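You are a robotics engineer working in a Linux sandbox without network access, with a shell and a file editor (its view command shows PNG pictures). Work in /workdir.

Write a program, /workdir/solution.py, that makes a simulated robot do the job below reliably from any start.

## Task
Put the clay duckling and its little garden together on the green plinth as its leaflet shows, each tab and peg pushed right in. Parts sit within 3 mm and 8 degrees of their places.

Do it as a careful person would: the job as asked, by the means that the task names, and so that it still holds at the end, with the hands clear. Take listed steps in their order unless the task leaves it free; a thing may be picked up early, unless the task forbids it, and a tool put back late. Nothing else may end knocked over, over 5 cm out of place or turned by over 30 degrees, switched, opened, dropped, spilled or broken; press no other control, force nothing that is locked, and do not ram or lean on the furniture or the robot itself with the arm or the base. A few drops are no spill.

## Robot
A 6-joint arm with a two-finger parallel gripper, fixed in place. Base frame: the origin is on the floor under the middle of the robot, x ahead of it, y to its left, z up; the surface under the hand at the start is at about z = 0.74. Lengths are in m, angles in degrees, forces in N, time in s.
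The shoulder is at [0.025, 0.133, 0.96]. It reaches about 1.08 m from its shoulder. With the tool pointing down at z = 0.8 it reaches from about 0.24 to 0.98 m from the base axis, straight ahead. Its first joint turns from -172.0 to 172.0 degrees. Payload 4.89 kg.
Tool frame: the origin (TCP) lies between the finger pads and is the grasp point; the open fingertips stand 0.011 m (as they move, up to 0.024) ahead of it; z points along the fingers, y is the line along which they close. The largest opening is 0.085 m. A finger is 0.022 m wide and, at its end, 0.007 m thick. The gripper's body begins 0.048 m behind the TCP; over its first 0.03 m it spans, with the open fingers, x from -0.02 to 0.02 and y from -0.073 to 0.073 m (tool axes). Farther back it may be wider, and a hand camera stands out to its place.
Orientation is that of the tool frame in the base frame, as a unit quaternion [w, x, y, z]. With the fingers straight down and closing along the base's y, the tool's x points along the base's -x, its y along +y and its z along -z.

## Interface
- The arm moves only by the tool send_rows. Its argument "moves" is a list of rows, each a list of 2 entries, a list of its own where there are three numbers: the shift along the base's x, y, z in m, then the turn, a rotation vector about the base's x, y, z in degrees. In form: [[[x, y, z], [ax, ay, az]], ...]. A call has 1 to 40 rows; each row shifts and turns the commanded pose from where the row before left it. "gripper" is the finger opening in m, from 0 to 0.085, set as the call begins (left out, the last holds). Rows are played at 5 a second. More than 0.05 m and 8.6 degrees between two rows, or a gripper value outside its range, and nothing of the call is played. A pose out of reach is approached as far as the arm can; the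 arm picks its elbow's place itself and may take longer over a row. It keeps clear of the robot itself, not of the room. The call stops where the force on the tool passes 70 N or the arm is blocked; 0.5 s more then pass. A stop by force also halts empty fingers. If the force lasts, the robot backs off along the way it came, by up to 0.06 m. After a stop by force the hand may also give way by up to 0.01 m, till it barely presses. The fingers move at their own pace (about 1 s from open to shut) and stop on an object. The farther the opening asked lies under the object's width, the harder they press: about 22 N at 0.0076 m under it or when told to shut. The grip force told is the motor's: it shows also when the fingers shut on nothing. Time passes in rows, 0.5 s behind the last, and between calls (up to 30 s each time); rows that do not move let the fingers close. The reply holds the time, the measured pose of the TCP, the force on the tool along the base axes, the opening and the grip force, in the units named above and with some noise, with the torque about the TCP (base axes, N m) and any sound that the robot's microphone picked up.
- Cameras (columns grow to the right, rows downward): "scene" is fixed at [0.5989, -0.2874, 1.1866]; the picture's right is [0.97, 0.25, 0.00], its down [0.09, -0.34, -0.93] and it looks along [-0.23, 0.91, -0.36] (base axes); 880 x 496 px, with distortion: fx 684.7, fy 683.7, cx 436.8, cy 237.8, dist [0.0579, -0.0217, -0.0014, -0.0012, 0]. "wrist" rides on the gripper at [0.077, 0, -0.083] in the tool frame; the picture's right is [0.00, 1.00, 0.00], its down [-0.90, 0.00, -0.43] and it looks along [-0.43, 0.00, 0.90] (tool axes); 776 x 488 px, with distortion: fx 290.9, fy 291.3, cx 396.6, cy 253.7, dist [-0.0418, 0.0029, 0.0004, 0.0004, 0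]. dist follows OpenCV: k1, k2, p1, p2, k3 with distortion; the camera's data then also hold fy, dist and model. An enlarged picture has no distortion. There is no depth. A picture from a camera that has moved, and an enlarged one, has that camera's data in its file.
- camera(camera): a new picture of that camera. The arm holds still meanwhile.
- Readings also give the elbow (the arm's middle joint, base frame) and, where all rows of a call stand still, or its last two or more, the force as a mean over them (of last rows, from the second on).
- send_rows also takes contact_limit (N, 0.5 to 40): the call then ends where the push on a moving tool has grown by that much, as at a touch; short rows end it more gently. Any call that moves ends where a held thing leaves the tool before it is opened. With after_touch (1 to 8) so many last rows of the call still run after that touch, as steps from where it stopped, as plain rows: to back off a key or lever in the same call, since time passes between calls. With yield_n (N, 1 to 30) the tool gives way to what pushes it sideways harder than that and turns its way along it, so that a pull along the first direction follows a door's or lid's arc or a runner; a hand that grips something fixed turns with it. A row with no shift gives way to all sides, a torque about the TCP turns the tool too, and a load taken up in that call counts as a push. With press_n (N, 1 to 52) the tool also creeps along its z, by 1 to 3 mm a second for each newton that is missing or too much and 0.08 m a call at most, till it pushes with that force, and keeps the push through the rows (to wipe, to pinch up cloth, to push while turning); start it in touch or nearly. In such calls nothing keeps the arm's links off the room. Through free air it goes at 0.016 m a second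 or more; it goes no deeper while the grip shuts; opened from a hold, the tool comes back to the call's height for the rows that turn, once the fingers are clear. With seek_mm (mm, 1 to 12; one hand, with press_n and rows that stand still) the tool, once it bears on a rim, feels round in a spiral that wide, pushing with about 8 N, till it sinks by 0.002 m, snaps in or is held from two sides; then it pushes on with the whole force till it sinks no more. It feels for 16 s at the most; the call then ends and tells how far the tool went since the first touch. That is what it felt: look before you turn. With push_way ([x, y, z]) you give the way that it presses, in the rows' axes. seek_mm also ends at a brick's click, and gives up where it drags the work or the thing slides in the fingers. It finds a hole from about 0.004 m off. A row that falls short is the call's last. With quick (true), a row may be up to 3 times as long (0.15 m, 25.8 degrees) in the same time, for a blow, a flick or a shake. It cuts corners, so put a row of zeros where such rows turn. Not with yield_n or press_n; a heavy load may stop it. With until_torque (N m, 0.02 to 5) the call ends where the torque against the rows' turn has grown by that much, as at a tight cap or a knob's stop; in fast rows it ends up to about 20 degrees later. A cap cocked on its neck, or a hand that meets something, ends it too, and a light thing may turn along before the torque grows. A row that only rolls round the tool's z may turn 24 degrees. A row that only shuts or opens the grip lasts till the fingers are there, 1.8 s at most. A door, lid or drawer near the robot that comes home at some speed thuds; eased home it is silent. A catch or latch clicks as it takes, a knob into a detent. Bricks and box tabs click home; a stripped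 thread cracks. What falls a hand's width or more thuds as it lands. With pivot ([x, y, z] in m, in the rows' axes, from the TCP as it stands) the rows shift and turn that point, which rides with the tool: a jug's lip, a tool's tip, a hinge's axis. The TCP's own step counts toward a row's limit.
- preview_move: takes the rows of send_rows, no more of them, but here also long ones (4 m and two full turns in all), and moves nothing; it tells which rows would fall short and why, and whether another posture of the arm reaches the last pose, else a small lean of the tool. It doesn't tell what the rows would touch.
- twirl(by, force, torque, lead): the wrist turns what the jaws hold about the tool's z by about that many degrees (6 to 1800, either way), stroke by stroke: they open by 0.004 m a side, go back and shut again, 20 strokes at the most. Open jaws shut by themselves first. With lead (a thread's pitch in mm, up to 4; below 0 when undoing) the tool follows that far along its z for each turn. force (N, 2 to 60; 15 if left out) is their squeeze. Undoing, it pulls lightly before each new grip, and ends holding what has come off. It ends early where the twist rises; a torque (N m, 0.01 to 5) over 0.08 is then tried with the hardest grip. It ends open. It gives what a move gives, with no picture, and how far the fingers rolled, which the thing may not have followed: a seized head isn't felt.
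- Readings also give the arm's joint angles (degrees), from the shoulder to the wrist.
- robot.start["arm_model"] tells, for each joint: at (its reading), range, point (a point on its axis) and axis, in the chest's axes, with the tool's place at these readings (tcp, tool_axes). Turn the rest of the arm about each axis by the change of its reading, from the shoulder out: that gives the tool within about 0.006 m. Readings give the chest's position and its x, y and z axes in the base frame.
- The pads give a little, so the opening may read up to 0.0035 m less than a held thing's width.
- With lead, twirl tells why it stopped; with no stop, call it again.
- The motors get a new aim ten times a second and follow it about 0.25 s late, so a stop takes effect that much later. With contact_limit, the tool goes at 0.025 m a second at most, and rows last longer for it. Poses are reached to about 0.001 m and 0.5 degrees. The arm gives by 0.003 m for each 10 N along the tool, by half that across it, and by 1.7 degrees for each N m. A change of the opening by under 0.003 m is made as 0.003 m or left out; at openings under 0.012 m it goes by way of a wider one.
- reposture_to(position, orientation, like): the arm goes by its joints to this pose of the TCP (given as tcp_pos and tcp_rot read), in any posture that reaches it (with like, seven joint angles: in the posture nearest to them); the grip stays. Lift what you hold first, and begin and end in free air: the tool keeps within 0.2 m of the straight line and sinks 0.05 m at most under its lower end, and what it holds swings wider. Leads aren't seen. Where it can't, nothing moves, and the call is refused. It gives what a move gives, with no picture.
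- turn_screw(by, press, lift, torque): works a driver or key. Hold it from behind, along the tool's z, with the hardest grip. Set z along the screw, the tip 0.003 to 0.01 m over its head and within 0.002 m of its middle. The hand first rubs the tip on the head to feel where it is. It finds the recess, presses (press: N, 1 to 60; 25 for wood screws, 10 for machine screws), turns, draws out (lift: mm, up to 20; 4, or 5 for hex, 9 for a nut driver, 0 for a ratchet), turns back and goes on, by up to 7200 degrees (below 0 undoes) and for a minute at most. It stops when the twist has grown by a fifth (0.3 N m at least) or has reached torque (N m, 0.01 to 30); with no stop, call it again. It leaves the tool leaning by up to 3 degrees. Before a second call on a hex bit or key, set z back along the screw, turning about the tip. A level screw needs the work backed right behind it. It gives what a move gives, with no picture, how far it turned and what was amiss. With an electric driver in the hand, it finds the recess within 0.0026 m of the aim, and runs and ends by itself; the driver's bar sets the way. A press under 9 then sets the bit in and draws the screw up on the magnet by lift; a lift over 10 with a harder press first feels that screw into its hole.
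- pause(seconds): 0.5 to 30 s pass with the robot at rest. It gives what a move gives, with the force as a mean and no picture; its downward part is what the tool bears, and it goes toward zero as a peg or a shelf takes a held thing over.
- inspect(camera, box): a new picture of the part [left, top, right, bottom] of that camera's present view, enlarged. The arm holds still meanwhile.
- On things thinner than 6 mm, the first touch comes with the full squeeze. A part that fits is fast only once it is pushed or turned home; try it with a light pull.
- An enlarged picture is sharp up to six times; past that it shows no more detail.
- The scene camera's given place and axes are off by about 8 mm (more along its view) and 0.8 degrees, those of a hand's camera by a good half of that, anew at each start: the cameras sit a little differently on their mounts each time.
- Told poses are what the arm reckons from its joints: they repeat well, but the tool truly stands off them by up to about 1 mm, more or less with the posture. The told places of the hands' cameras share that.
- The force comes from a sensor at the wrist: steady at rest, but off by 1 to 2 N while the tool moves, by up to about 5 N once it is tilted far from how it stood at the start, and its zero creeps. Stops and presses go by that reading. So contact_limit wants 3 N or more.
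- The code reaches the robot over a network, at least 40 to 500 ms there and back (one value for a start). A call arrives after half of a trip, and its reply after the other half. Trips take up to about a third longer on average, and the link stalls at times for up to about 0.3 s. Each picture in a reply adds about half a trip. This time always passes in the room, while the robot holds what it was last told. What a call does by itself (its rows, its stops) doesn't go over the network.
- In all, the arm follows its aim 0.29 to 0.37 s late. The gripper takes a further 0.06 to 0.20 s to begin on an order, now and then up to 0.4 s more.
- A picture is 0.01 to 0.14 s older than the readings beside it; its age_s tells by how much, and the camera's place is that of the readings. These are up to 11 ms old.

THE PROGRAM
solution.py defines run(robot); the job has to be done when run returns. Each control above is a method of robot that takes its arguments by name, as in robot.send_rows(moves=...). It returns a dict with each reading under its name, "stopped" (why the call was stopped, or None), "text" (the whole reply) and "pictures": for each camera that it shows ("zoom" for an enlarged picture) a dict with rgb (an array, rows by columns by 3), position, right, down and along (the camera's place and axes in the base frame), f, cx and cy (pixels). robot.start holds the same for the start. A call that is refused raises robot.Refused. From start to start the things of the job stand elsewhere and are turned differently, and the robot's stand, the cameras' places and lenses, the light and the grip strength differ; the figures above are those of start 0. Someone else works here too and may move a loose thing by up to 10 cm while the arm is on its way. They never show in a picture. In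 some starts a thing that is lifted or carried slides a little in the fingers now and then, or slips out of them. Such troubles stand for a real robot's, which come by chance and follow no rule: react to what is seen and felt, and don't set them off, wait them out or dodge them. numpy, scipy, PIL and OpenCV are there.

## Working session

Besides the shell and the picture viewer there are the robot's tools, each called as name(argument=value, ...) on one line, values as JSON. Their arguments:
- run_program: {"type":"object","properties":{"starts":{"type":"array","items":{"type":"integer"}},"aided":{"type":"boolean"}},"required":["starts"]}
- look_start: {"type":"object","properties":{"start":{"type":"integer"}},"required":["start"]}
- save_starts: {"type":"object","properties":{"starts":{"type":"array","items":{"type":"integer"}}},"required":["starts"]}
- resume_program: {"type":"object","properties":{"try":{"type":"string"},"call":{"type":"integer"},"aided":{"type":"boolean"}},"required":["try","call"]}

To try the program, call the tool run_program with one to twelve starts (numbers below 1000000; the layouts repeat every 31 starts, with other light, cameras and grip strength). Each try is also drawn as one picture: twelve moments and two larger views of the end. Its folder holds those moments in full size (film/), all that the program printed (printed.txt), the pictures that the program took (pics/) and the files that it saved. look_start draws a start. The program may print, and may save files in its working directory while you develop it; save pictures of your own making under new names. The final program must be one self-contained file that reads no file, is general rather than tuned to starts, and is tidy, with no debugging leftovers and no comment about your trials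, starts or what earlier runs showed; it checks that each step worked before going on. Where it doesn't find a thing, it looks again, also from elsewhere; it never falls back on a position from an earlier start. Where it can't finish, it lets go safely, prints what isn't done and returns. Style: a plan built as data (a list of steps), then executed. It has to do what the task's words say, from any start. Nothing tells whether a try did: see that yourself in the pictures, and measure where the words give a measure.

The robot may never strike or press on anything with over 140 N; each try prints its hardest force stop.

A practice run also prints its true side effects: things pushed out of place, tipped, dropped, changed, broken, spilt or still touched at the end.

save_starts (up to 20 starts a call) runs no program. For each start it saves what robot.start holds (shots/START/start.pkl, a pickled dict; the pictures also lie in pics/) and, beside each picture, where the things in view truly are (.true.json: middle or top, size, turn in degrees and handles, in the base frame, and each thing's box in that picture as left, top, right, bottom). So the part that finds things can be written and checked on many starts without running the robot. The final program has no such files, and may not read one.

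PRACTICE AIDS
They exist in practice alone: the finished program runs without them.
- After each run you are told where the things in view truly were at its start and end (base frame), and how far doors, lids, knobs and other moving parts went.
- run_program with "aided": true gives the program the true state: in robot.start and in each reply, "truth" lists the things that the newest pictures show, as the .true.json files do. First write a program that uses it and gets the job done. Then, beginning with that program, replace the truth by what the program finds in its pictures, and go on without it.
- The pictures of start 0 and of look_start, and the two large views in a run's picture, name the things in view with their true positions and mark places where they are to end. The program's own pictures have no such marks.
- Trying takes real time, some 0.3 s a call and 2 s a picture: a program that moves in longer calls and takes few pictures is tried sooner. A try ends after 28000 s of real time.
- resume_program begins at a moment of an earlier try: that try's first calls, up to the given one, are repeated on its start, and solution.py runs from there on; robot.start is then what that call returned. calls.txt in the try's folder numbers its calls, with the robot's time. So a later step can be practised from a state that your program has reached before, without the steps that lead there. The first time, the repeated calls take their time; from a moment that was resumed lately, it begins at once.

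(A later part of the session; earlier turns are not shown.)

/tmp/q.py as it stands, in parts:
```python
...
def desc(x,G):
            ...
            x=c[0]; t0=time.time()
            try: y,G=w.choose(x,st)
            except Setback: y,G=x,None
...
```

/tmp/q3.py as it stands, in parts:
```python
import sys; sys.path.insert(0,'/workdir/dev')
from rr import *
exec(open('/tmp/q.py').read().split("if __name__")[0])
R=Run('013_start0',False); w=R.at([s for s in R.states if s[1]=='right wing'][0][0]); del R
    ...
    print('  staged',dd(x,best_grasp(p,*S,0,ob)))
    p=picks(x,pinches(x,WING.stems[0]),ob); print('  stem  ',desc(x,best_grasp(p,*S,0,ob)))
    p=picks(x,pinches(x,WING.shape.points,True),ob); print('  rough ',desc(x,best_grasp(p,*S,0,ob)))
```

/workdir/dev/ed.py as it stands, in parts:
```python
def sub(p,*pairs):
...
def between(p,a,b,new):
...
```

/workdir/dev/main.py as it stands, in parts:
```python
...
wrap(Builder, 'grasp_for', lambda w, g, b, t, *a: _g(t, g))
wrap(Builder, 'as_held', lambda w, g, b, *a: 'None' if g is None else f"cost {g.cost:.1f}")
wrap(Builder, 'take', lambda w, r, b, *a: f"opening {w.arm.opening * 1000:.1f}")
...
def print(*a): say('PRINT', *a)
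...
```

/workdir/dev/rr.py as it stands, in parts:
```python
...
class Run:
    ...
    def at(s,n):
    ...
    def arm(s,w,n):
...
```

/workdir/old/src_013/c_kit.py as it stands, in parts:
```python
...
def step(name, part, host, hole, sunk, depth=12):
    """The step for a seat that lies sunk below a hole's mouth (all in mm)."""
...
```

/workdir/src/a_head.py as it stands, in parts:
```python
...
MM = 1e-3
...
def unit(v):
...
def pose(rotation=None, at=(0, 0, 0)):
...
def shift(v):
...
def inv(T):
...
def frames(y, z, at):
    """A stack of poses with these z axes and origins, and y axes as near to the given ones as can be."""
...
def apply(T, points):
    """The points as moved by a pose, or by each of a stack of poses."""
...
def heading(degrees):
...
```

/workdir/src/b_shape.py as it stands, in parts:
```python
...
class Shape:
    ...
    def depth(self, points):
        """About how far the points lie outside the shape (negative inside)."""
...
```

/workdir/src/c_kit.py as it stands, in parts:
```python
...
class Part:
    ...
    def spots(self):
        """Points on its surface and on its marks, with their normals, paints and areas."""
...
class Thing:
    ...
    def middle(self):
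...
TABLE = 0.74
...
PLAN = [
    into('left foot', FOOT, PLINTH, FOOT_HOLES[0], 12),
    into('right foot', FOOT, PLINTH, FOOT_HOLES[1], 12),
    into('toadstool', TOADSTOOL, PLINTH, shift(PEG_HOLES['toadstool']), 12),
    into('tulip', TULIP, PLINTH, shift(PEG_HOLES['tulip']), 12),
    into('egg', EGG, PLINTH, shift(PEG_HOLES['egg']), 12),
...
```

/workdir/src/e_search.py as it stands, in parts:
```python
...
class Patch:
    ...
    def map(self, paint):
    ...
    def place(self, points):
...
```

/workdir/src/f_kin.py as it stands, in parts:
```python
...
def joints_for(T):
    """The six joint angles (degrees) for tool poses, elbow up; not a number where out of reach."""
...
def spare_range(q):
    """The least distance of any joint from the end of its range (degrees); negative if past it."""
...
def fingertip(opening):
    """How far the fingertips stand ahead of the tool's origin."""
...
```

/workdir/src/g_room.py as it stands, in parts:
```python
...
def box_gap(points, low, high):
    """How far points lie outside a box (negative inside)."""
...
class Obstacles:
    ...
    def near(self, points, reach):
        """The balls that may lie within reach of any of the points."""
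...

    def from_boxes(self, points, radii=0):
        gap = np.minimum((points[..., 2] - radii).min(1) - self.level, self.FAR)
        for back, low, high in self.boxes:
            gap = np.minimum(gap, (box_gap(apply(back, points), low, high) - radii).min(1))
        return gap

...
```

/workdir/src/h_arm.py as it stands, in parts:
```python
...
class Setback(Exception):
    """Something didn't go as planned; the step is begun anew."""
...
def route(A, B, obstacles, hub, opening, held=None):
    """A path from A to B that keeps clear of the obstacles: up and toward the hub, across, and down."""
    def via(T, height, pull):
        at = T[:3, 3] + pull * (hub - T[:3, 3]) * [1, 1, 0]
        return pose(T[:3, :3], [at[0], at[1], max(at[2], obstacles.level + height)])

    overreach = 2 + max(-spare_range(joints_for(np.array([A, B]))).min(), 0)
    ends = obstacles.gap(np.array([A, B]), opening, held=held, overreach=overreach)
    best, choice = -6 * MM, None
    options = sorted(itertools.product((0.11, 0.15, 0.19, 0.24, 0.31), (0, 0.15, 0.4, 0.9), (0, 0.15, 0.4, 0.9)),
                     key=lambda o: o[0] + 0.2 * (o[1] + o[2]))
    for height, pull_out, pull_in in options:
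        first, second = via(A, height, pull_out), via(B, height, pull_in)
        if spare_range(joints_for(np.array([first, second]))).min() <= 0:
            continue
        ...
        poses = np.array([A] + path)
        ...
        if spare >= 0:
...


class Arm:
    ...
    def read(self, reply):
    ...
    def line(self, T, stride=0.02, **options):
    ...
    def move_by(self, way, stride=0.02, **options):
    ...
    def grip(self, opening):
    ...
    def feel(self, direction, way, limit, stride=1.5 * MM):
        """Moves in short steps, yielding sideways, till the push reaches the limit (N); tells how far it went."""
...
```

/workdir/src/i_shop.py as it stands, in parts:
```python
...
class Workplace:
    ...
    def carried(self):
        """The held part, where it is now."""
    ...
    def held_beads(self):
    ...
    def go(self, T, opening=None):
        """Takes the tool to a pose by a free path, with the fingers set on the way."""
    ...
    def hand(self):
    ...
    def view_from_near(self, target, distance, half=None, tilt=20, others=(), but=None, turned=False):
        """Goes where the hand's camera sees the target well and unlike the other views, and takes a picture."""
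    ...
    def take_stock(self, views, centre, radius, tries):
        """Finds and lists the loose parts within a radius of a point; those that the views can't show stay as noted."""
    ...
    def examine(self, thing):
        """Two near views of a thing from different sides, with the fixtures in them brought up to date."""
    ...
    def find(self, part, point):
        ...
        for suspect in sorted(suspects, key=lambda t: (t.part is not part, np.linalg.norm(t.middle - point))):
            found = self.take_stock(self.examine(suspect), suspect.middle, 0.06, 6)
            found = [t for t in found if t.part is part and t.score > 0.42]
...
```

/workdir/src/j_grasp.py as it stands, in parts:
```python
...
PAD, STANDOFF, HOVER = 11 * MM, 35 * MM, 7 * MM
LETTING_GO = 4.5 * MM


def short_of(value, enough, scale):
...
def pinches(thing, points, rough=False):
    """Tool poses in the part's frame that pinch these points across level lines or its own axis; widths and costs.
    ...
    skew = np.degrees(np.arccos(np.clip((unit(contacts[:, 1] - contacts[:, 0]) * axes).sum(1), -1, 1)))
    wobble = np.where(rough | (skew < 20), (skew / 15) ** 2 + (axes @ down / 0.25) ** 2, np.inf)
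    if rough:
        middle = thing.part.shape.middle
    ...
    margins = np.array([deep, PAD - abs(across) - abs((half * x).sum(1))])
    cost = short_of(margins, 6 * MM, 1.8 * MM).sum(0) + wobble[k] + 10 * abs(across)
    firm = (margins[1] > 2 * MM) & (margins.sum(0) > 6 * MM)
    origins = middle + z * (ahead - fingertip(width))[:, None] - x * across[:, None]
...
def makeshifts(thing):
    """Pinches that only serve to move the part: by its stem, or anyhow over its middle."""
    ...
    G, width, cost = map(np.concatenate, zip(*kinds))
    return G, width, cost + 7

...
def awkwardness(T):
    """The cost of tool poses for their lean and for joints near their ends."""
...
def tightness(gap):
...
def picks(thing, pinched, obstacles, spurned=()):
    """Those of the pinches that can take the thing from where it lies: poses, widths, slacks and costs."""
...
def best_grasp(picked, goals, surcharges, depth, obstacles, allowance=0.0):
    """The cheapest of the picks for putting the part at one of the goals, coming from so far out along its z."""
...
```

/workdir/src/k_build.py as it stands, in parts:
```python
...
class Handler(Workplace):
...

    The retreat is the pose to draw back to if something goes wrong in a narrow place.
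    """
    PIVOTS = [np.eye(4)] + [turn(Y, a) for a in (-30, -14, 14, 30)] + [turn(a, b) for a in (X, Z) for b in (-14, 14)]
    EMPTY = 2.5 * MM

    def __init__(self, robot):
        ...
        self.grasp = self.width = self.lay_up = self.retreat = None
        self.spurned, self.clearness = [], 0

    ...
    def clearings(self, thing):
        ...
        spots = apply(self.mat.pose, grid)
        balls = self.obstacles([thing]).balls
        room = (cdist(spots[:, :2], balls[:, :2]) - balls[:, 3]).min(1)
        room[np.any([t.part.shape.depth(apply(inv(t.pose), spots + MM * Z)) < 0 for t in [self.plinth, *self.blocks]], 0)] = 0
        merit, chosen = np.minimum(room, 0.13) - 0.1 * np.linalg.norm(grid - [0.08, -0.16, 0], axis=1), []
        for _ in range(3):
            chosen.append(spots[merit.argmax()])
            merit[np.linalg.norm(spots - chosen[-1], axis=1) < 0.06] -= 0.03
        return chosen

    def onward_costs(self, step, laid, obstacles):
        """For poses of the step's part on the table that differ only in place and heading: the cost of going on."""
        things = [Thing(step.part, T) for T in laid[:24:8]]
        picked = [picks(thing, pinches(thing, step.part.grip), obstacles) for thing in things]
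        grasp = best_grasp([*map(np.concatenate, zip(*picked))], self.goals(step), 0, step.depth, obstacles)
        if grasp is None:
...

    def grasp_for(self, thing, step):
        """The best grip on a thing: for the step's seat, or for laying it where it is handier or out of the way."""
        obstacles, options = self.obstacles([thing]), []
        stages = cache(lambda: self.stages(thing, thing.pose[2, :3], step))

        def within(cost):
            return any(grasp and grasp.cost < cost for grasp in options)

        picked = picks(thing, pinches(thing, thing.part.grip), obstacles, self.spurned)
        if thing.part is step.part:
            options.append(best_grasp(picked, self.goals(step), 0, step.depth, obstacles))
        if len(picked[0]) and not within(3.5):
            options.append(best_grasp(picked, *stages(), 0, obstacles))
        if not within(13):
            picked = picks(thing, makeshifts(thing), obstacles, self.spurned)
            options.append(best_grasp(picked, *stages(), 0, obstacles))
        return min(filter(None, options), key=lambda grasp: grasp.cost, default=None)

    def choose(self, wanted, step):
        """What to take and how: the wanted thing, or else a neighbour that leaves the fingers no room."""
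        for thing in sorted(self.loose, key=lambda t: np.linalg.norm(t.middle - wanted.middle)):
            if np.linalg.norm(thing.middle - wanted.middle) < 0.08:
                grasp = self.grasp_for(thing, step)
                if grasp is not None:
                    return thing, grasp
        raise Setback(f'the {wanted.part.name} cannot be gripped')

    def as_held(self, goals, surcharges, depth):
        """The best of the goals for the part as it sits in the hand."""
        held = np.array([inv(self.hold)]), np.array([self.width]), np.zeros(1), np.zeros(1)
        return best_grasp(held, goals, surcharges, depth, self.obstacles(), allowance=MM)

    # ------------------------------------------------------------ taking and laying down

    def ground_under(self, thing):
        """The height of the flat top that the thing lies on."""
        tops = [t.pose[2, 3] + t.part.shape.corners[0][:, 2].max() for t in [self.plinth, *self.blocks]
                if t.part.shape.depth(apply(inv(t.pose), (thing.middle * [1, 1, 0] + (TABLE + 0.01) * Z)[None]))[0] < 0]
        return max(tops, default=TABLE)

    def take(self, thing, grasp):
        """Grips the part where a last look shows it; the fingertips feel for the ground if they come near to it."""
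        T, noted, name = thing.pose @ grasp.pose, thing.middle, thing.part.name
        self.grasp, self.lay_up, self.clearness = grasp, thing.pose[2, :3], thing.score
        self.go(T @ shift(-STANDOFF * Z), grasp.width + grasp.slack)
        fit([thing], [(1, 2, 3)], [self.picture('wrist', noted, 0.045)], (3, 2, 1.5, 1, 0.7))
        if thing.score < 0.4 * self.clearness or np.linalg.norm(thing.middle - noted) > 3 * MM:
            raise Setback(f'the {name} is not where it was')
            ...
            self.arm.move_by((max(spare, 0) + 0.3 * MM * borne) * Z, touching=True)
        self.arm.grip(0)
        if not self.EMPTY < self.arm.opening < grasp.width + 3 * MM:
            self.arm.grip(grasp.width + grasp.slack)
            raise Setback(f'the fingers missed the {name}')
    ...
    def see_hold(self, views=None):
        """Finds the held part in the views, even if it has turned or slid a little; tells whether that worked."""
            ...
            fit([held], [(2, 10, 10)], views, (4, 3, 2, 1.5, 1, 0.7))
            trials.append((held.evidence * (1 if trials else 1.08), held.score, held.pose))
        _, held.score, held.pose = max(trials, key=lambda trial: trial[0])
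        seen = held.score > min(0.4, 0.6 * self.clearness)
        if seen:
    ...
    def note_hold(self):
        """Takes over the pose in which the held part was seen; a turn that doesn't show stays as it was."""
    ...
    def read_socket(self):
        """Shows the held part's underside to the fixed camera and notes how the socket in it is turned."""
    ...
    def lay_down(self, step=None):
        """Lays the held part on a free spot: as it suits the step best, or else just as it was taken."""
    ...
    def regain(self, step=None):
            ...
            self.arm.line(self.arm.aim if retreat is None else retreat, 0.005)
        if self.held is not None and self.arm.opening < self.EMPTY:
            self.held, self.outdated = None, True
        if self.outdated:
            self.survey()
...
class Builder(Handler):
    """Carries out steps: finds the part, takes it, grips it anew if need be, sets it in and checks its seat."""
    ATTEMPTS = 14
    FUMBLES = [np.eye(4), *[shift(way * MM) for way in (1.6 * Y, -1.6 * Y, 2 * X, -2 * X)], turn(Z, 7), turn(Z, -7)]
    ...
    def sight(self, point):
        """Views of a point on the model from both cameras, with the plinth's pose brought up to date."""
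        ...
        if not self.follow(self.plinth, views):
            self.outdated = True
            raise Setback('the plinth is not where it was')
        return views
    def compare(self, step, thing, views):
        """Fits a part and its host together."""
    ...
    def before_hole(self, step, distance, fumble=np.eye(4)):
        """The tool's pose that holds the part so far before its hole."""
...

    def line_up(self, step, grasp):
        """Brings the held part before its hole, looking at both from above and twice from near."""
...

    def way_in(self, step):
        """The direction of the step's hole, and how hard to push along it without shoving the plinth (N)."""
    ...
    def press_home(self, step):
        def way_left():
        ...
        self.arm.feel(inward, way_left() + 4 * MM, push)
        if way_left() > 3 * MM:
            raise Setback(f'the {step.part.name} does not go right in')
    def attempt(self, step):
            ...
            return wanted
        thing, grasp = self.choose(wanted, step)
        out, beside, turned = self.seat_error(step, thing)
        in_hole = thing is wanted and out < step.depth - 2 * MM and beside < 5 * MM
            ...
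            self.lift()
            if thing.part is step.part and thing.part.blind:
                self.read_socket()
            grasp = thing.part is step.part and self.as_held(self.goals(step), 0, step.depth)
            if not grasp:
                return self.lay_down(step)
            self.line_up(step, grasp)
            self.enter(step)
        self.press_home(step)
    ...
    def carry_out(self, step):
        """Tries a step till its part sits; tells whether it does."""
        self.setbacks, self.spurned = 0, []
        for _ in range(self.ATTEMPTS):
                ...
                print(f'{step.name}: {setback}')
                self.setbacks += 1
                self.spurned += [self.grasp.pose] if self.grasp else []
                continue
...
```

View /tmp/a.png

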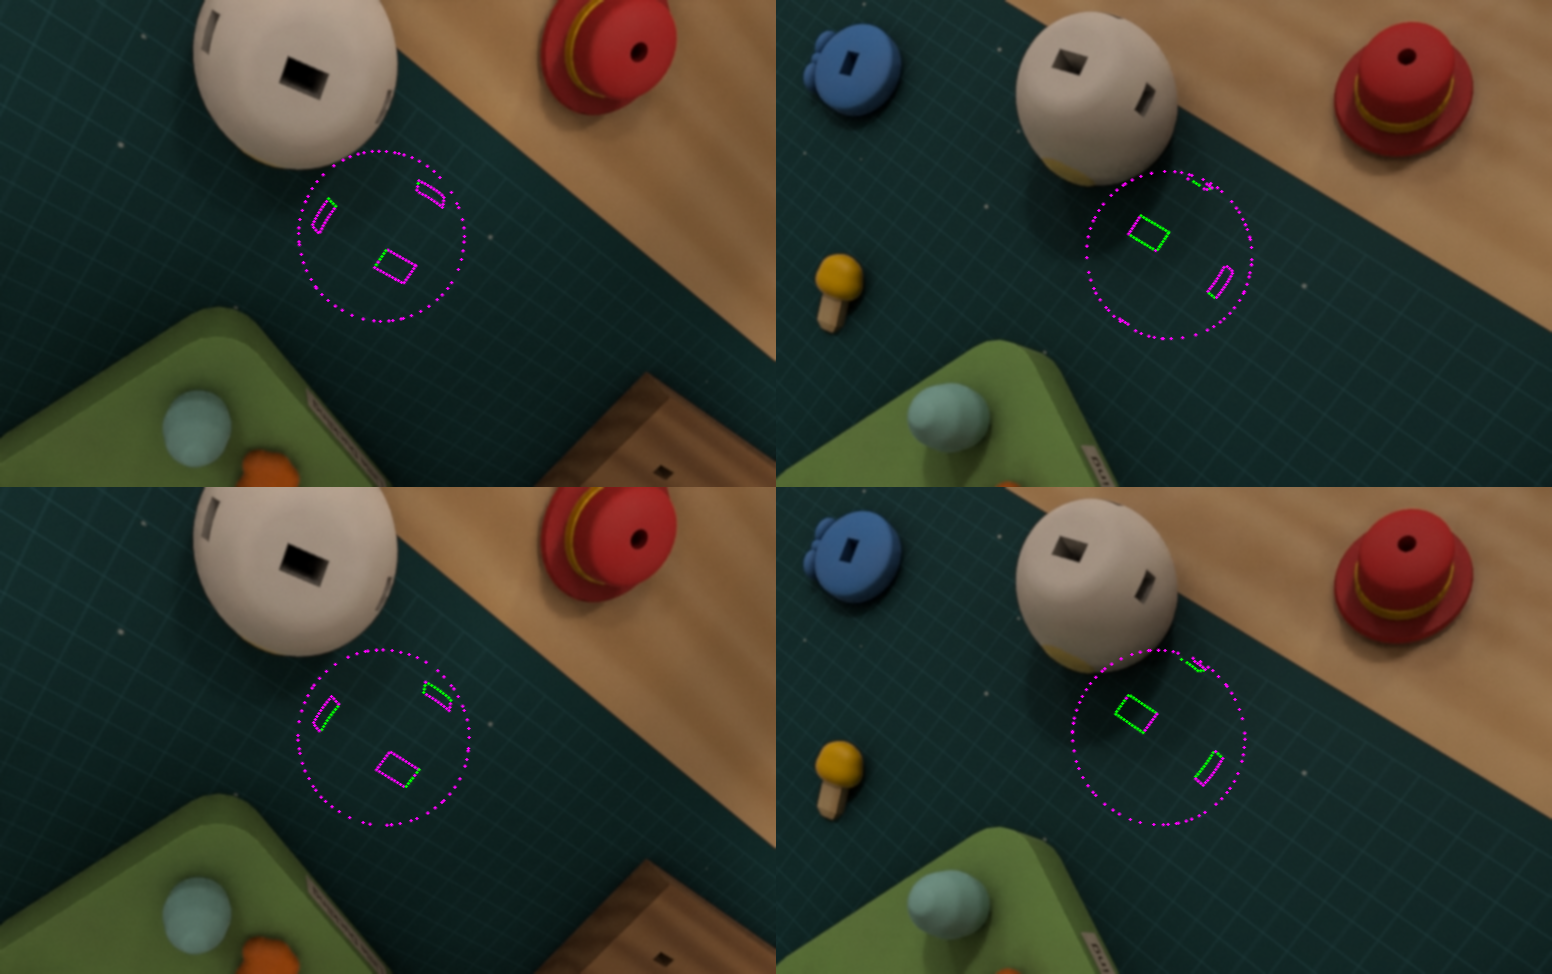

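```bash
cd /workdir && cp -r src old/src_016 && python3 - <<'E'
exec(open('/workdir/dev/ed.py').read())
sub('j_grasp.py',"""    wobble = np.where(rough | (skew < 20), (skew / 15) ** 2 + (axes @ down / 0.25) ** 2, np.inf)
""","""    wobble = (skew / 14) ** 2 if rough else np.where(skew < 20, (skew / 12) ** 2 + (skew / 13) ** 4, np.inf)
""","return G, width, cost + 7","return G, width, cost + 3",
"""    cost = short_of(margins, 6 * MM, 1.8 * MM).sum(0) + wobble[k] + 10 * abs(across)
""","""    cost = short_of(margins, 6 * MM, 1.8 * MM).sum(0) + wobble[k] * (1 + short_of(margins, 4 * MM, 1.5 * MM).sum(0))
    cost += (y @ down / 0.25) ** 2 + 10 * abs(across)
""",
"LETTING_GO = 4.5 * MM\n","SQUEEZE, LETTING_GO = 11 * MM, 4.5 * MM\n")
open('/workdir/src/j_grasp.py','a').write('''

def raking_pose(thing, way, obstacles, chance):
    """The tool's pose that sets the shut fingertips on the part, as far back as can be, to draw it that way; its cost."""
    points, ahead = apply(thing.pose, thing.part.spots[0]), unit(way)
    crest = np.average(points, 0, np.exp((points[:, 2] - TABLE) / MM))
    rear = ((crest - points) @ ahead).max() + 4 * MM
    lean, azimuth, spin, short = map(np.ravel, np.meshgrid(np.radians([1, 15, 27, 33, 39]), range(0, 360, 15),
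                                                           range(0, 360, 90), np.arange(0, rear + 16 * MM, 2 * MM)))
    z = heading(azimuth) * np.sin(lean)[:, None] - np.outer(np.cos(lean), Z)
    T = frames(heading(azimuth + spin), z, 0 * z)
    edge = fingertip(0) * z - np.einsum('nij,nj->ni', T[:, :3, :2], np.sign(T[:, 2, :2].round(3)) * [PAD, 7 * MM])
    T[:, :3, 3] = [*crest[:2], TABLE + 4 * MM] - np.outer(rear - short, ahead) - edge
    gap = np.min([obstacles.gap(shift(share * way) @ T, 0) for share in (0, 0.5, 1)], 0)
    cost = short / (2 * MM) + tightness(gap) + awkwardness(T) + chance.random(len(T))
    return T[cost.argmin()], cost.min()
''')
sub('h_arm.py',"        if spare_range(joints_for(np.array([first, second]))).min() <= 0:","        if spare_range(joints_for(np.array([first, second]))).min() < 1.9 - overreach:")
sub('g_room.py',"""    def from_boxes(self, points, radii=0):""","""    def room(self, points):
        \"\"\"How far points lie from all but the level.\"\"\"
        gaps = [box_gap(apply(back, points), low, high) for back, low, high in self.boxes]
        return np.min([*gaps, (cdist(points, self.balls[:, :3]) - self.balls[:, 3]).min(1)], 0)

    def from_boxes(self, points, radii=0):""")
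between('i_shop.py',"            found = self.take_stock(self.examine(suspect)","        self.outdated = True\n        raise Setback(f'no {part","""            for _ in range(3):
                noted = suspect.middle
                found = self.take_stock(self.examine(suspect), noted, 0.06, 6)
                found = [t for t in found if t.part is part and t.score > 0.42]
                if not found:
                    break
                suspect = min(found, key=lambda t: np.linalg.norm(t.middle - noted))
                if np.linalg.norm(suspect.middle - noted) < 0.02:
                    return suspect
""")
k='k_build.py'
sub(k,"""    The retreat is the pose to draw back to if something goes wrong in a narrow place.
""","""    The retreat is the pose to draw back to if something goes wrong in a narrow place.  Spurned are the grips that went
    wrong in this step; detours counts how often in a row its part was laid down to be gripped anew.
""","    EMPTY = 2.5 * MM\n","","self.spurned, self.clearness = [], 0","self.spurned, self.detours = [], 0",
"""        balls = self.obstacles([thing]).balls
        room = (cdist(spots[:, :2], balls[:, :2]) - balls[:, 3]).min(1)
        room[np.any([t.part.shape.depth(apply(inv(t.pose), spots + MM * Z)) < 0 for t in [self.plinth, *self.blocks]], 0)] = 0
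""","""        room = self.obstacles([thing]).room(spots + 0.01 * Z)
""","pinches(thing, step.part.grip), obstacles) for thing in things]","pinches(thing, step.part.grip), obstacles, self.spurned) for thing in things]")
between(k,"    def grasp_for","    # ------------------------------------------------------------ taking and laying down",'''    def grasp_for(self, thing, step):
        """The best grip on a thing: for the step's seat, or for laying it where it is handier or out of the way."""
        obstacles, options, toll = self.obstacles([thing]), [], 1 + 4 * self.detours
        stages = cache(lambda: self.stages(thing, thing.pose[2, :3], step))

        def within(cost):
            return any(grasp and grasp.cost < cost for grasp in options)

        def staged(picked):
            goals, costs = stages()
            grasp = best_grasp(picked, goals, costs + toll, 0, obstacles)
            return grasp if grasp and grasp.cost < costs.min() + toll + 28 else None

        picked = picks(thing, pinches(thing, thing.part.grip), obstacles, self.spurned)
        if thing.part is step.part:
            options.append(best_grasp(picked, self.goals(step), 0, step.depth, obstacles))
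        if len(picked[0]) and not within(toll + 3):
            options.append(staged(picked))
        if not within(toll + 9):
            options.append(staged(picks(thing, makeshifts(thing), obstacles, self.spurned)))
        return min(filter(None, options), key=lambda grasp: grasp.cost, default=None)

    def stroke_for(self, thing):
        """The best stroke of the fingertips that draws a thing toward more room: where it begins, and its way."""
        obstacles, options = self.obstacles([thing]), []
        ways = np.vstack([length * heading(np.arange(0, 360, 15)) for length in (0.025, 0.05)])
        tracks = [*thing.middle[:2], TABLE + 0.01] + np.multiply.outer(np.linspace(0, 1, 5), ways)
        low, high = (np.array([obstacles.room(points + height * Z) for points in tracks]) for height in (0, 0.1))
        room = np.minimum(low, high / 2)
        gain = (room[-1] - room[0]) * (low.min(0) > min(low[0, 0] - MM, 0.015))
        for k in np.argsort(-gain)[:6]:
            T, cost = raking_pose(thing, ways[k], obstacles, self.chance)
            if gain[k] > 4 * MM and cost < np.inf:
                options.append((cost - gain[k] / (4 * MM), T, ways[k]))
        return min(options, key=lambda option: option[0])[1:] if options else None

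    def choose(self, wanted, step):
        """What to move, with a grip or else a stroke: the wanted thing, or a neighbour that leaves the fingers no room."""
        for thing in sorted(self.loose, key=lambda t: np.linalg.norm(t.middle - wanted.middle)):
            if np.linalg.norm(thing.middle - wanted.middle) < 0.08:
                grasp = self.grasp_for(thing, step)
                stroke = None if grasp else self.stroke_for(thing)
                if grasp or stroke:
                    return thing, grasp, stroke
        raise Setback(f'the {wanted.part.name} cannot be gripped')

    def as_held(self, goals, surcharges, depth):
        """The best of the goals for the part as it sits in the hand."""
        held = np.array([inv(self.hold)]), np.array([self.width]), np.zeros(1), np.zeros(1)
        return best_grasp(held, goals, surcharges, depth, self.obstacles(), allowance=1.5 * MM)

''')
sub(k,"""    def take(self, thing, grasp):""",'''    def rake(self, thing, T, way):
        """Draws a part along the table with the shut fingertips pressing lightly on it."""
        above = shift((apply(thing.pose, thing.part.shape.points)[:, 2].max() - TABLE + 0.015) * Z) @ T
        self.go(above, 0)
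        self.retreat, self.arm.tare = self.arm.aim, self.arm.force
        self.arm.move_by(-0.015 * Z, 0.004, contact_limit=3)
        for _ in range(int(np.linalg.norm(way) / (3 * MM))):
            self.arm.feel(-Z, (self.arm.pose - T)[2, 3] + 2 * MM, 3)
            self.arm.move_by(3 * MM * unit(way), touching=True, contact_limit=6)
            if np.linalg.norm((self.arm.force - self.arm.tare)[:2]) > 6:
                break
        self.arm.move_by((above - self.arm.aim)[2, 3] * Z, 0.008)
        thing.pose, thing.near, self.retreat = shift(way / 2) @ thing.pose, False, None

    def holding(self):
        """Whether the fingers stand on something about as wide as was planned."""
        return max(self.grasp.width - 6 * MM, 2.5 * MM) < self.arm.opening < self.grasp.width + 3 * MM

    def take(self, thing, grasp):''',
"self.grasp, self.lay_up, self.clearness = grasp, thing.pose[2, :3], thing.score","self.grasp, self.lay_up, clearness = grasp, thing.pose[2, :3], thing.score",
"0.4 * self.clearness","0.4 * clearness",
"""        self.arm.grip(0)
        if not self.EMPTY < self.arm.opening < grasp.width + 3 * MM:
""","""        self.arm.grip(grasp.width - SQUEEZE)
        if not self.holding():
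""","held.evidence * (1 if trials else 1.08)","held.evidence + (0 if trials else 3 * MM)",
"seen = held.score > min(0.4, 0.6 * self.clearness)","seen = held.score > 0.24 and self.holding()",
"""        if self.held is not None and self.arm.opening < self.EMPTY:
            self.held, self.outdated = None, True
""","""        if self.held is not None and self.arm.opening < max(self.grasp.width - SQUEEZE, 0) + MM:
            self.held, self.outdated = None, True
""","ATTEMPTS = 14","ATTEMPTS = 24")
between(k,"    def line_up","    def way_in",'''    def seating(self, step):
        """How the part, as it sits in the hand, gets to its seat, or so near that it slides home."""
        grasp = self.as_held(self.goals(step) @ shift(2 * MM * Z), 0, step.depth - 2 * MM)
        if not grasp:
            raise Setback(f'the {step.part.name} cannot be set in as it is held')
        return grasp

    def line_up(self, step):
        """Brings the held part before its hole, looking at both from above and twice from near."""
        grasp = self.seating(step)
        approach = inv(self.plinth.pose) @ grasp.goal @ shift((step.depth + 0.02) * Z) @ grasp.pose
        above = np.array([shift(height * Z) @ self.plinth.pose @ approach for height in (0.06, 0.03, 0)])
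        self.go(above[np.minimum(self.obstacles().gap(above, self.width, held=self.held_beads()), 8 * MM).argmax()])
        self.sight(apply(grasp.goal, step.depth * Z))
        self.go(self.plinth.pose @ approach)
        self.retreat = self.arm.aim
        for distance in (5 * MM, 2 * MM):
            views = self.sight(self.carried().pose[:3, 3])
            if not self.see_hold(views):
                raise Setback(f'the {step.part.name} has turned in the fingers')
            self.compare(step, self.held, views)
            self.note_hold()
            self.seating(step)
            self.arm.line(self.before_hole(step, distance), 0.004, contact_limit=4)

''')
sub(k,"        if way_left() > 3 * MM:","        if way_left() > min(6 * MM, step.depth / 2):",
"""        thing, grasp = self.choose(wanted, step)
""","""        thing, grasp, stroke = self.choose(wanted, step)
        if stroke:
            return self.rake(thing, *stroke)
""","""            if thing.part is step.part and thing.part.blind:
                self.read_socket()
            grasp = thing.part is step.part and self.as_held(self.goals(step), 0, step.depth)
            if not grasp:
                return self.lay_down(step)
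            self.line_up(step, grasp)
""","""            if np.linalg.norm((grasp.goal - self.goals(step)[0])[:3, 3]) > 0.02:
                self.detours += thing is wanted
                return self.lay_down(step)
            if thing.part.blind:
                self.read_socket()
            self.line_up(step)
""","self.setbacks, self.spurned = 0, []","self.setbacks, self.detours, self.spurned = 0, 0, []","                self.setbacks += 1\n                self.spurned","                self.setbacks, self.detours = self.setbacks + 1, 0\n                self.spurned")
E
sed -i "s/^wrap(Builder, 'as_held'/wrap(Builder, 'stroke_for', lambda w, r, b, t: 'None' if r is None else f'{t.part.name} way{r[1] * 1000} z{r[0][:3, 2]} y{r[0][:3, 1]} at{apply(inv(w.mat.pose), t.middle) * 1000}')\nwrap(Builder, 'as_held'/" dev/main.py
sed -i 's/y,G=w.choose(x,st)/y,G,sk=w.choose(x,st)/' /tmp/q.py
python3 dev/build.py dev/harness.py dev/main.py; sed -i "s/p=picks(x,pinches(x,WING.stems\[0\]),ob)/p=picks(x,makeshifts(x),ob)/; /rough/d" /tmp/q3.py; python3 /tmp/q3.py | cut -c1-170
cat > /tmp/h.py <<'E'
import sys; sys.path.insert(0,'/workdir/dev')
from rr import *
exec(open('/tmp/q.py').read().split("if __name__")[0])
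for d,n,st in (('016_start4',199,PLAN[3]),('016_start4',239,PLAN[3]),('016_start5',434,PLAN[8])):
    R=Run(d,False); w=R.at(n); x=[t for t in w.loose if t.part is st.part][0]; t0=time.time()
    w.spurned=[]
    print(d,apply(inv(w.mat.pose),x.middle)*1000,desc(x,w.grasp_for(x,st)),time.time()-t0); s=w.stroke_for(x); M=inv(w.mat.pose)
    print(s and ((M@s[0])[:3]*[1,1,1,1000],M[:3,:3]@s[1]*1000),time.time()-t0)
R=Run('016_start9',False); w=R.at(2)
try: w.view_from_near(apply(w.mat.pose,np.array([.05,-.05,0])),.44,tilt=0)
except Exception as e: print(repr(e))
E
python3 /tmp/h.py
```

```text
[0.3  0.95 0.12] 0 edge heights [10.65  3.9 ]
  direct wing cost 17.6 w22 lean 23>13 goal t60 low 49 spare -0.8 y[ 0.97 -0.26  0.  ] deep[2.4 7.5] side[-5.4 -2.6] slack4.500000000000001
  staged wing cost 17.3 w22 lean 10>19 goal t102 low 3 spare -0.5 y[-0.99  0.13 -0.  ] deep[5.3 2.4] side[3.8 4.2] slack9.000000000000002
  stem   wing cost 15.7 w10 lean 5>25 goal t102 low 3 spare 0.4 y[-0.92  0.38  0.  ]
[0.3  0.95 0.12] 180 edge heights [10.65  3.9 ]
  direct wing cost 16.3 w22 lean 23>13 goal t60 low 49 spare -0.8 y[ 0.97 -0.26  0.  ] deep[2.4 7.5] side[-5.4 -2.6] slack4.500000000000001
  staged wing cost 17.3 w22 lean 10>19 goal t102 low 3 spare -0.5 y[ 0.99 -0.13  0.  ] deep[2.4 5.3] side[-4.2 -3.8] slack9.000000000000002
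  stem   wing cost 15.7 w10 lean 5>25 goal t102 low 3 spare 0.4 y[ 0.92 -0.38 -0.  ]
[-0.25  0.96  0.11] 0 edge heights [4.23 9.9 ]
  direct wing cost 11.2 w23 lean 16>16 goal t60 low 49 spare -0.5 y[-1.  0.  0.] deep[1.6 1.6] side[4. 4.] slack4.500000000000001
  staged wing cost 16.9 w22 lean 7>23 goal t102 low 8 spare -0.4 y[-0.99 -0.13  0.  ] deep[3.2 6.1] side[4.2 3.8] slack9.000000000000002
  stem   wing cost 15.3 w46 lean 0>0 goal t84 low 0 spare 2.2 y[-0.03  0.1  -0.99]
[-0.25  0.96  0.11] 180 edge heights [4.23 9.9 ]
  direct wing cost 11.1 w22 lean 22>13 goal t60 low 49 spare -0.8 y[-0.97 -0.25  0.01] deep[3.2 8.1] side[5.4 2.6] slack9.000000000000002
  staged wing cost 16.9 w22 lean 7>23 goal t102 low 8 spare -0.4 y[-0.99 -0.13  0.  ] deep[3.2 6.1] side[4.2 3.8] slack9.000000000000002
  stem   wing cost 15.3 w46 lean 0>0 goal t84 low 0 spare 2.2 y[ 0.03 -0.1   0.99]
[ 0.1   0.97 -0.21] 0 edge heights [8.04 5.78]
  direct None
  staged wing cost 9.1 w22 lean 0>0 goal t102 low 3 spare 1.5 y[ 0.99 -0.1   0.03] deep[4.3 6.6] side[-0.1  0.1] slack9.000000000000002
  stem   wing cost 10.4 w9 lean 9>9 goal t102 low 0 spare 4.0 y[-1.  0. -0.]
[ 0.1   0.97 -0.21] 180 edge heights [8.04 5.78]
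  direct wing cost 6.1 w22 lean 37>6 goal t60 low 49 spare -0.6 y[ 0.99 -0.1   0.03] deep[3.2 4.9] side[-4.7 -3.3] slack9.000000000000002
  staged wing cost 9.1 w22 lean 0>0 goal t102 low 3 spare 1.5 y[ 0.99 -0.1   0.03] deep[4.3 6.6] side[-0.1  0.1] slack9.000000000000002
  stem   wing cost 10.4 w9 lean 9>9 goal t102 low 0 spare 4.0 y[-1.  0. -0.]
[-0.2   0.97 -0.12] 0 edge heights [4.58 9.11]
  direct wing cost 12.4 w23 lean 32>7 goal t60 low 49 spare -0.9 y[-1.  0.  0.] deep[1.6 1.6] side[6.4 6.4] slack4.500000000000001
  staged wing cost 14.8 w23 lean 12>8 goal t102 low 3 spare -0.9 y[1. 0. 0.] deep[3.2 3.2] side[-4. -4.] slack9.000000000000002
  stem   wing cost 13.0 w9 lean 12>8 goal t102 low 0 spare 1.6 y[1. 0. 0.]
[-0.2   0.97 -0.12] 180 edge heights [4.58 9.11]
  direct wing cost 8.3 w22 lean 60>24 goal t60 low 49 spare -0.8 y[0.99 0.13 0.  ] deep[5.  3.2] side[-5.2 -7.6] slack9.000000000000002
  staged wing cost 14.8 w23 lean 12>8 goal t102 low 3 spare -0.9 y[1. 0. 0.] deep[3.2 3.2] side[-4. -4.] slack9.000000000000002
  stem   wing cost 13.0 w9 lean 12>8 goal t102 low 0 spare 1.6 y[1. 0. 0.]
016_start4 [-318.5  -112.3     7.86] tulip cost 10.2 w60 lean 45>45 goal t86 low 3 spare 0.2 y[ 0.1  -0.06  0.99] 7.094992637634277
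(array([[   0.  ,   -0.78,   -0.63, -310.02],
       [  -1.  ,    0.  ,   -0.  ,  -89.9 ],
       [   0.  ,    0.63,   -0.78,   26.86]]), array([ 43.31, -24.99,   0.04])) 14.430325269699097
016_start4 [-329.93 -138.61    7.8 ] None 6.345281362533569
(array([[  -0.  ,   -0.78,   -0.63, -310.86],
       [  -1.  ,    0.  ,   -0.  , -120.23],
       [   0.  ,    0.63,   -0.78,   27.12]]), array([ 48.29, -12.97,   0.03])) 13.833282947540283
016_start5 [-325.63 -187.37    7.09] None 3.5342373847961426
(array([[   0.  ,   -0.78,   -0.63, -310.13],
       [  -1.  ,   -0.  ,    0.  , -187.26],
       [  -0.  ,    0.63,   -0.78,   26.55]]), array([50.  ,  0.03, -0.01])) 10.555210828781128
```

```bash
cd /workdir && ls && ls src dev && wc -l src/*.py && cat dev/cfg.py && cat dev/main.py && cat dev/harness.py
```

```text
dev
old
pics
runs
shots
solution.py
src
start0
dev:
base0.py
build.py
cfg.py
ed.py
exp_base.py
exp_wing.py
fit_beak.pkl
fit_bobble.pkl
fit_body.pkl
fit_collar.pkl
fit_egg.pkl
fit_foot.pkl
fit_hat.pkl
fit_head.pkl
fit_tail.pkl
fit_toadstool.pkl
fit_tulip.pkl
fit_wing.pkl
fitparts.py
fitplinth.py
harness.py
kin0.py
lg.py
main.py
mat0.pkl
mock.py
mount0.pkl
near.py
params.py
params2.py
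refit.py
replay.py
rr.py
scene0.pkl
scene1.pkl
scene10.pkl
scene11.pkl
scene12.pkl
scene13.pkl
scene14.pkl
scene15.pkl
scene2.pkl
scene3.pkl
scene4.pkl
scene5.pkl
scene6.pkl
scene7.pkl
scene8.pkl
scene9.pkl
scenes.py
show.py
tools.py

src:
a_head.py
b0_paint.py
b_shape.py
c_kit.py
d_vision.py
e_search.py
f_kin.py
g_room.py
h_arm.py
i_shop.py
j_grasp.py
k_build.py
   102 src/a_head.py
    34 src/b0_paint.py
   134 src/b_shape.py
   198 src/c_kit.py
   166 src/d_vision.py
   164 src/e_search.py
    91 src/f_kin.py
    85 src/g_room.py
   112 src/h_arm.py
   318 src/i_shop.py
   136 src/j_grasp.py
   469 src/k_build.py
  2009 total



# ---- dev: logging wrappers, checkpoints, resume (config in /workdir/dev/cfg.py)
import os as _os
CFG = {}
exec(open('/workdir/dev/cfg.py').read(), CFG)
_P = {p.name: p for p in LOOSE_PARTS + BLOCKS + [PLINTH, MAT, LEAFLET]}
def dump(w):
    d = lambda t: None if t is None else (t.part.name, t.pose, t.score, t.near)
    s = {k: d(getattr(w, k)) for k in ('mat', 'leaflet', 'plinth', 'held')}
    s.update({k: [d(t) for t in getattr(w, k)] for k in ('blocks', 'loose')})
    s['done'] = {k: d(t) for k, t in w.done.items()}; s['grasp'] = w.grasp and tuple(w.grasp)
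    s['plain'] = copy.deepcopy({k: v for k, v in vars(w).items() if k not in s and k not in ('robot', 'arm')})
    s['arm'] = {k: v for k, v in vars(w.arm).items() if k != 'robot'}
    return s
def undump(w, s):
    def mk(d):
        if d is None: return None
        t = Thing(_P[d[0]], d[1]); t.score, t.near = d[2:]; return t
    for k in ('mat', 'leaflet', 'plinth', 'held'): setattr(w, k, mk(s[k]))
    for k in ('blocks', 'loose'): setattr(w, k, [mk(d) for d in s[k]])
    w.done = {k: mk(d) for k, d in s['done'].items()} if 'done' in s else {st.name: mk(d) for st, d in zip(PLAN, s['built'])}
    w.grasp = s.get('grasp') and Grasp(*s['grasp'])
    vars(w).update(copy.deepcopy(s['plain'])); vars(w.arm).update(s['arm'])
def vs_truth(w, t):
    c = [x for x in (w.robot.truth or []) if np.linalg.norm(t.middle - x['centre']) < .03 and t.part.name in x['name'] and not (t.part.name == 'hat' and 'bobble' in x['name'])]
    s = f"{t.part.name} s{t.score:.2f} t{angle(t.pose[:3, 2], Z):.1f} y{bearing(t.pose[:3, 0]):.1f}" + (f" r{np.degrees(np.arcsin(t.pose[2, 0])):.0f}" if t.part is WING else '')
    if c:
        x = min(c, key=lambda x: np.linalg.norm(t.middle - x['centre'])); s += f" [e{((t.middle - x['centre']) * 1000).round(1)} t{x.get('tilt')} y{x.get('yaw')}]"
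    return s
def wrap(cls, name, after=None, before=None):
    if not hasattr(cls, name): return
    f = getattr(cls, name)
    def g(self, *a, **k):
        t0 = _time.process_time(); b = before(self, *a, **k) if before else None
        r = f(self, *a, **k)
        if after:
            m = after(self, r, b, *a, **k)
            if m: say(f"#{self.robot.n} t{self.robot.t:.0f} {name} ({_time.process_time() - t0:.1f}s) {m}")
        return r
    setattr(cls, name, g)
def _ck(w, step=None):
    n = step.name if step else 'end'; w.robot.put('state', n, (w.robot.n, dump(w))); say(f"#{w.robot.n} t{w.robot.t:.0f} == attempt {n}")
def _hd(A, B):
    return f"d{(B[:3, 3] - A[:3, 3]) * 1000} r{np.degrees(rotvec(B @ inv(A)))}"
def _g(t, g):
    return 'None' if g is None else f"{t.part.name} cost {g.cost:.1f} w{g.width * 1000:.1f} lean {angle((t.pose @ g.pose)[:3, 2], -Z):.0f}>{angle((g.goal @ g.pose)[:3, 2], -Z):.0f} goal z{g.goal[2, 3]:.3f} t{angle(g.goal[:3, 2], Z):.0f} y{g.pose[:3, 1]}"
wrap(Builder, 'regain', before=_ck)
wrap(Builder, 'survey', lambda w, r, b, *a: w.robot.put('state', 'survey', (w.robot.n, dump(w))) or '; '.join(vs_truth(w, t) for t in [w.plinth] + w.loose))
wrap(Builder, 'find', lambda w, r, b, *a: w.robot.put('state', 'found', (w.robot.n, dump(w))) or vs_truth(w, r))
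wrap(Builder, 'grasp_for', lambda w, g, b, t, *a: _g(t, g))
wrap(Builder, 'stroke_for', lambda w, r, b, t: 'None' if r is None else f'{t.part.name} way{r[1] * 1000} z{r[0][:3, 2]} y{r[0][:3, 1]} at{apply(inv(w.mat.pose), t.middle) * 1000}')
wrap(Builder, 'as_held', lambda w, g, b, *a: 'None' if g is None else f"cost {g.cost:.1f}")
wrap(Builder, 'take', lambda w, r, b, *a: f"opening {w.arm.opening * 1000:.1f}")
wrap(Builder, 'see_hold', lambda w, r, b, *a, **k: f'{r} ' + vs_truth(w, w.held) + ' ' + _hd(b, w.hold), lambda w, *a, **k: w.hold)
wrap(Builder, 'read_socket', lambda w, r, b, *a, **k: vs_truth(w, w.carried()))
wrap(Builder, 'follow', lambda w, r, b, f, *a, **k: f'{r} ' + vs_truth(w, f) + ' ' + _hd(b, f.pose), lambda w, f, *a, **k: f.pose)
wrap(Builder, 'compare', lambda w, r, b, st, t, *a: vs_truth(w, t) + ' | ' + vs_truth(w, w.host(st)) + ' err %.1f %.1f %.1f' % tuple(np.array(w.seat_error(st, t)) * [1000, 1000, 1]))
wrap(Builder, 'lay_down', lambda w, r, b, *a: vs_truth(w, w.loose[-1]))
wrap(Builder, 'review', before=lambda w: say(f'#{w.robot.n} t{w.robot.t:.0f} == attempt review'))
def _f0(a, d, *x, **k): a.trace = (d, a.pose[:3, 3], [])
def _f1(a, r, b, *x, **k):
    tr = a.trace[2]; a.trace = None; return f"gone {r * 1000:.1f}/{x[1] * 1000:.1f}: " + ' '.join(tr)
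wrap(Arm, 'feel', _f1, _f0)
def _play(a, r, b, *x, **k):
    tr = getattr(a, 'trace', None)
    if tr:
        f = a.force - a.tare; p = -f @ tr[0]; tr[2].append(f"{(a.pose[:3, 3] - tr[1]) @ tr[0] * 1000:.1f}:{p:.1f}/{np.linalg.norm(f + p * tr[0]):.1f}")
wrap(Arm, 'play', _play)
def print(*a): say('PRINT', *a)
_run, _init = run, Builder.__init__
def run(robot):
    r = Rec(robot); saved = None
    if CFG.get('resume'):
        d, n = CFG['resume']
        with open(f'/workdir/runs/{d}/rec.pkl', 'rb') as f:
            while True:
                x = _pk.load(f)
                if x[0] == 'start': r.start = x[2]; r.put(*x)
                if x[0] == 'state' and x[2][0] == n: saved = x[2][1]; r.n = n; break
    def init(w, robot):
        _init(w, robot)
        if saved: undump(w, saved)
    Builder.__init__ = init
    if CFG.get('only'): PLAN[:] = [s for s in PLAN if s.name in CFG['only']]
    try:
        if CFG.get('patch'): exec(CFG['patch'], globals())
        _run(r)
        say('END ok')
    except Exception:
        say(_tb.format_exc())
    say('time', r.t, 'wall', r.wall, 'cpu', _time.process_time(), 'rss', __import__('resource').getrusage(0).ru_maxrss // 1000)


# ================================================================ development harness (not part of the final program)
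import pickle as _pk, builtins as _b, traceback as _tb, time as _time
_log = open('log.txt', 'w', buffering=1)
def say(*a): _b.print(*a, file=_log)
np.set_printoptions(precision=2, suppress=True, linewidth=200)
class Rec:
    def __init__(s, robot):
        s.r, s.f, s.n, s.t, s.truth = robot, open('rec.pkl', 'wb'), 0, 0, robot.start.get('truth')
        s.wall = {}
        s.start, s.Refused = robot.start, robot.Refused
        s.put('start', {}, dict(robot.start))
    def put(s, *x): _pk.dump(x, s.f); s.f.flush()
    def __getattr__(s, name):
        def call(**k):
            t0 = _time.time(); r = getattr(s.r, name)(**k); s.wall[name] = s.wall.get(name, 0) + _time.time() - t0; s.n += 1; s.t = r.get('t', s.t); s.truth = r.get('truth', s.truth); s.put(name, k, dict(r)); return r
        return call
def state(w):
    d = lambda t: None if t is None else (t.part.name, t.pose, t.score)
    return dict(mat=d(w.mat), leaflet=d(w.leaflet), plinth=d(w.plinth), held=d(w.held), blocks=[d(t) for t in w.blocks], built=[d(t) for t in w.built],
                loose=[d(t) for t in w.loose], mounts=dict(w.mounts), gains=copy.deepcopy(w.gains), tool=w.arm.pose, opening=w.arm.opening)
```

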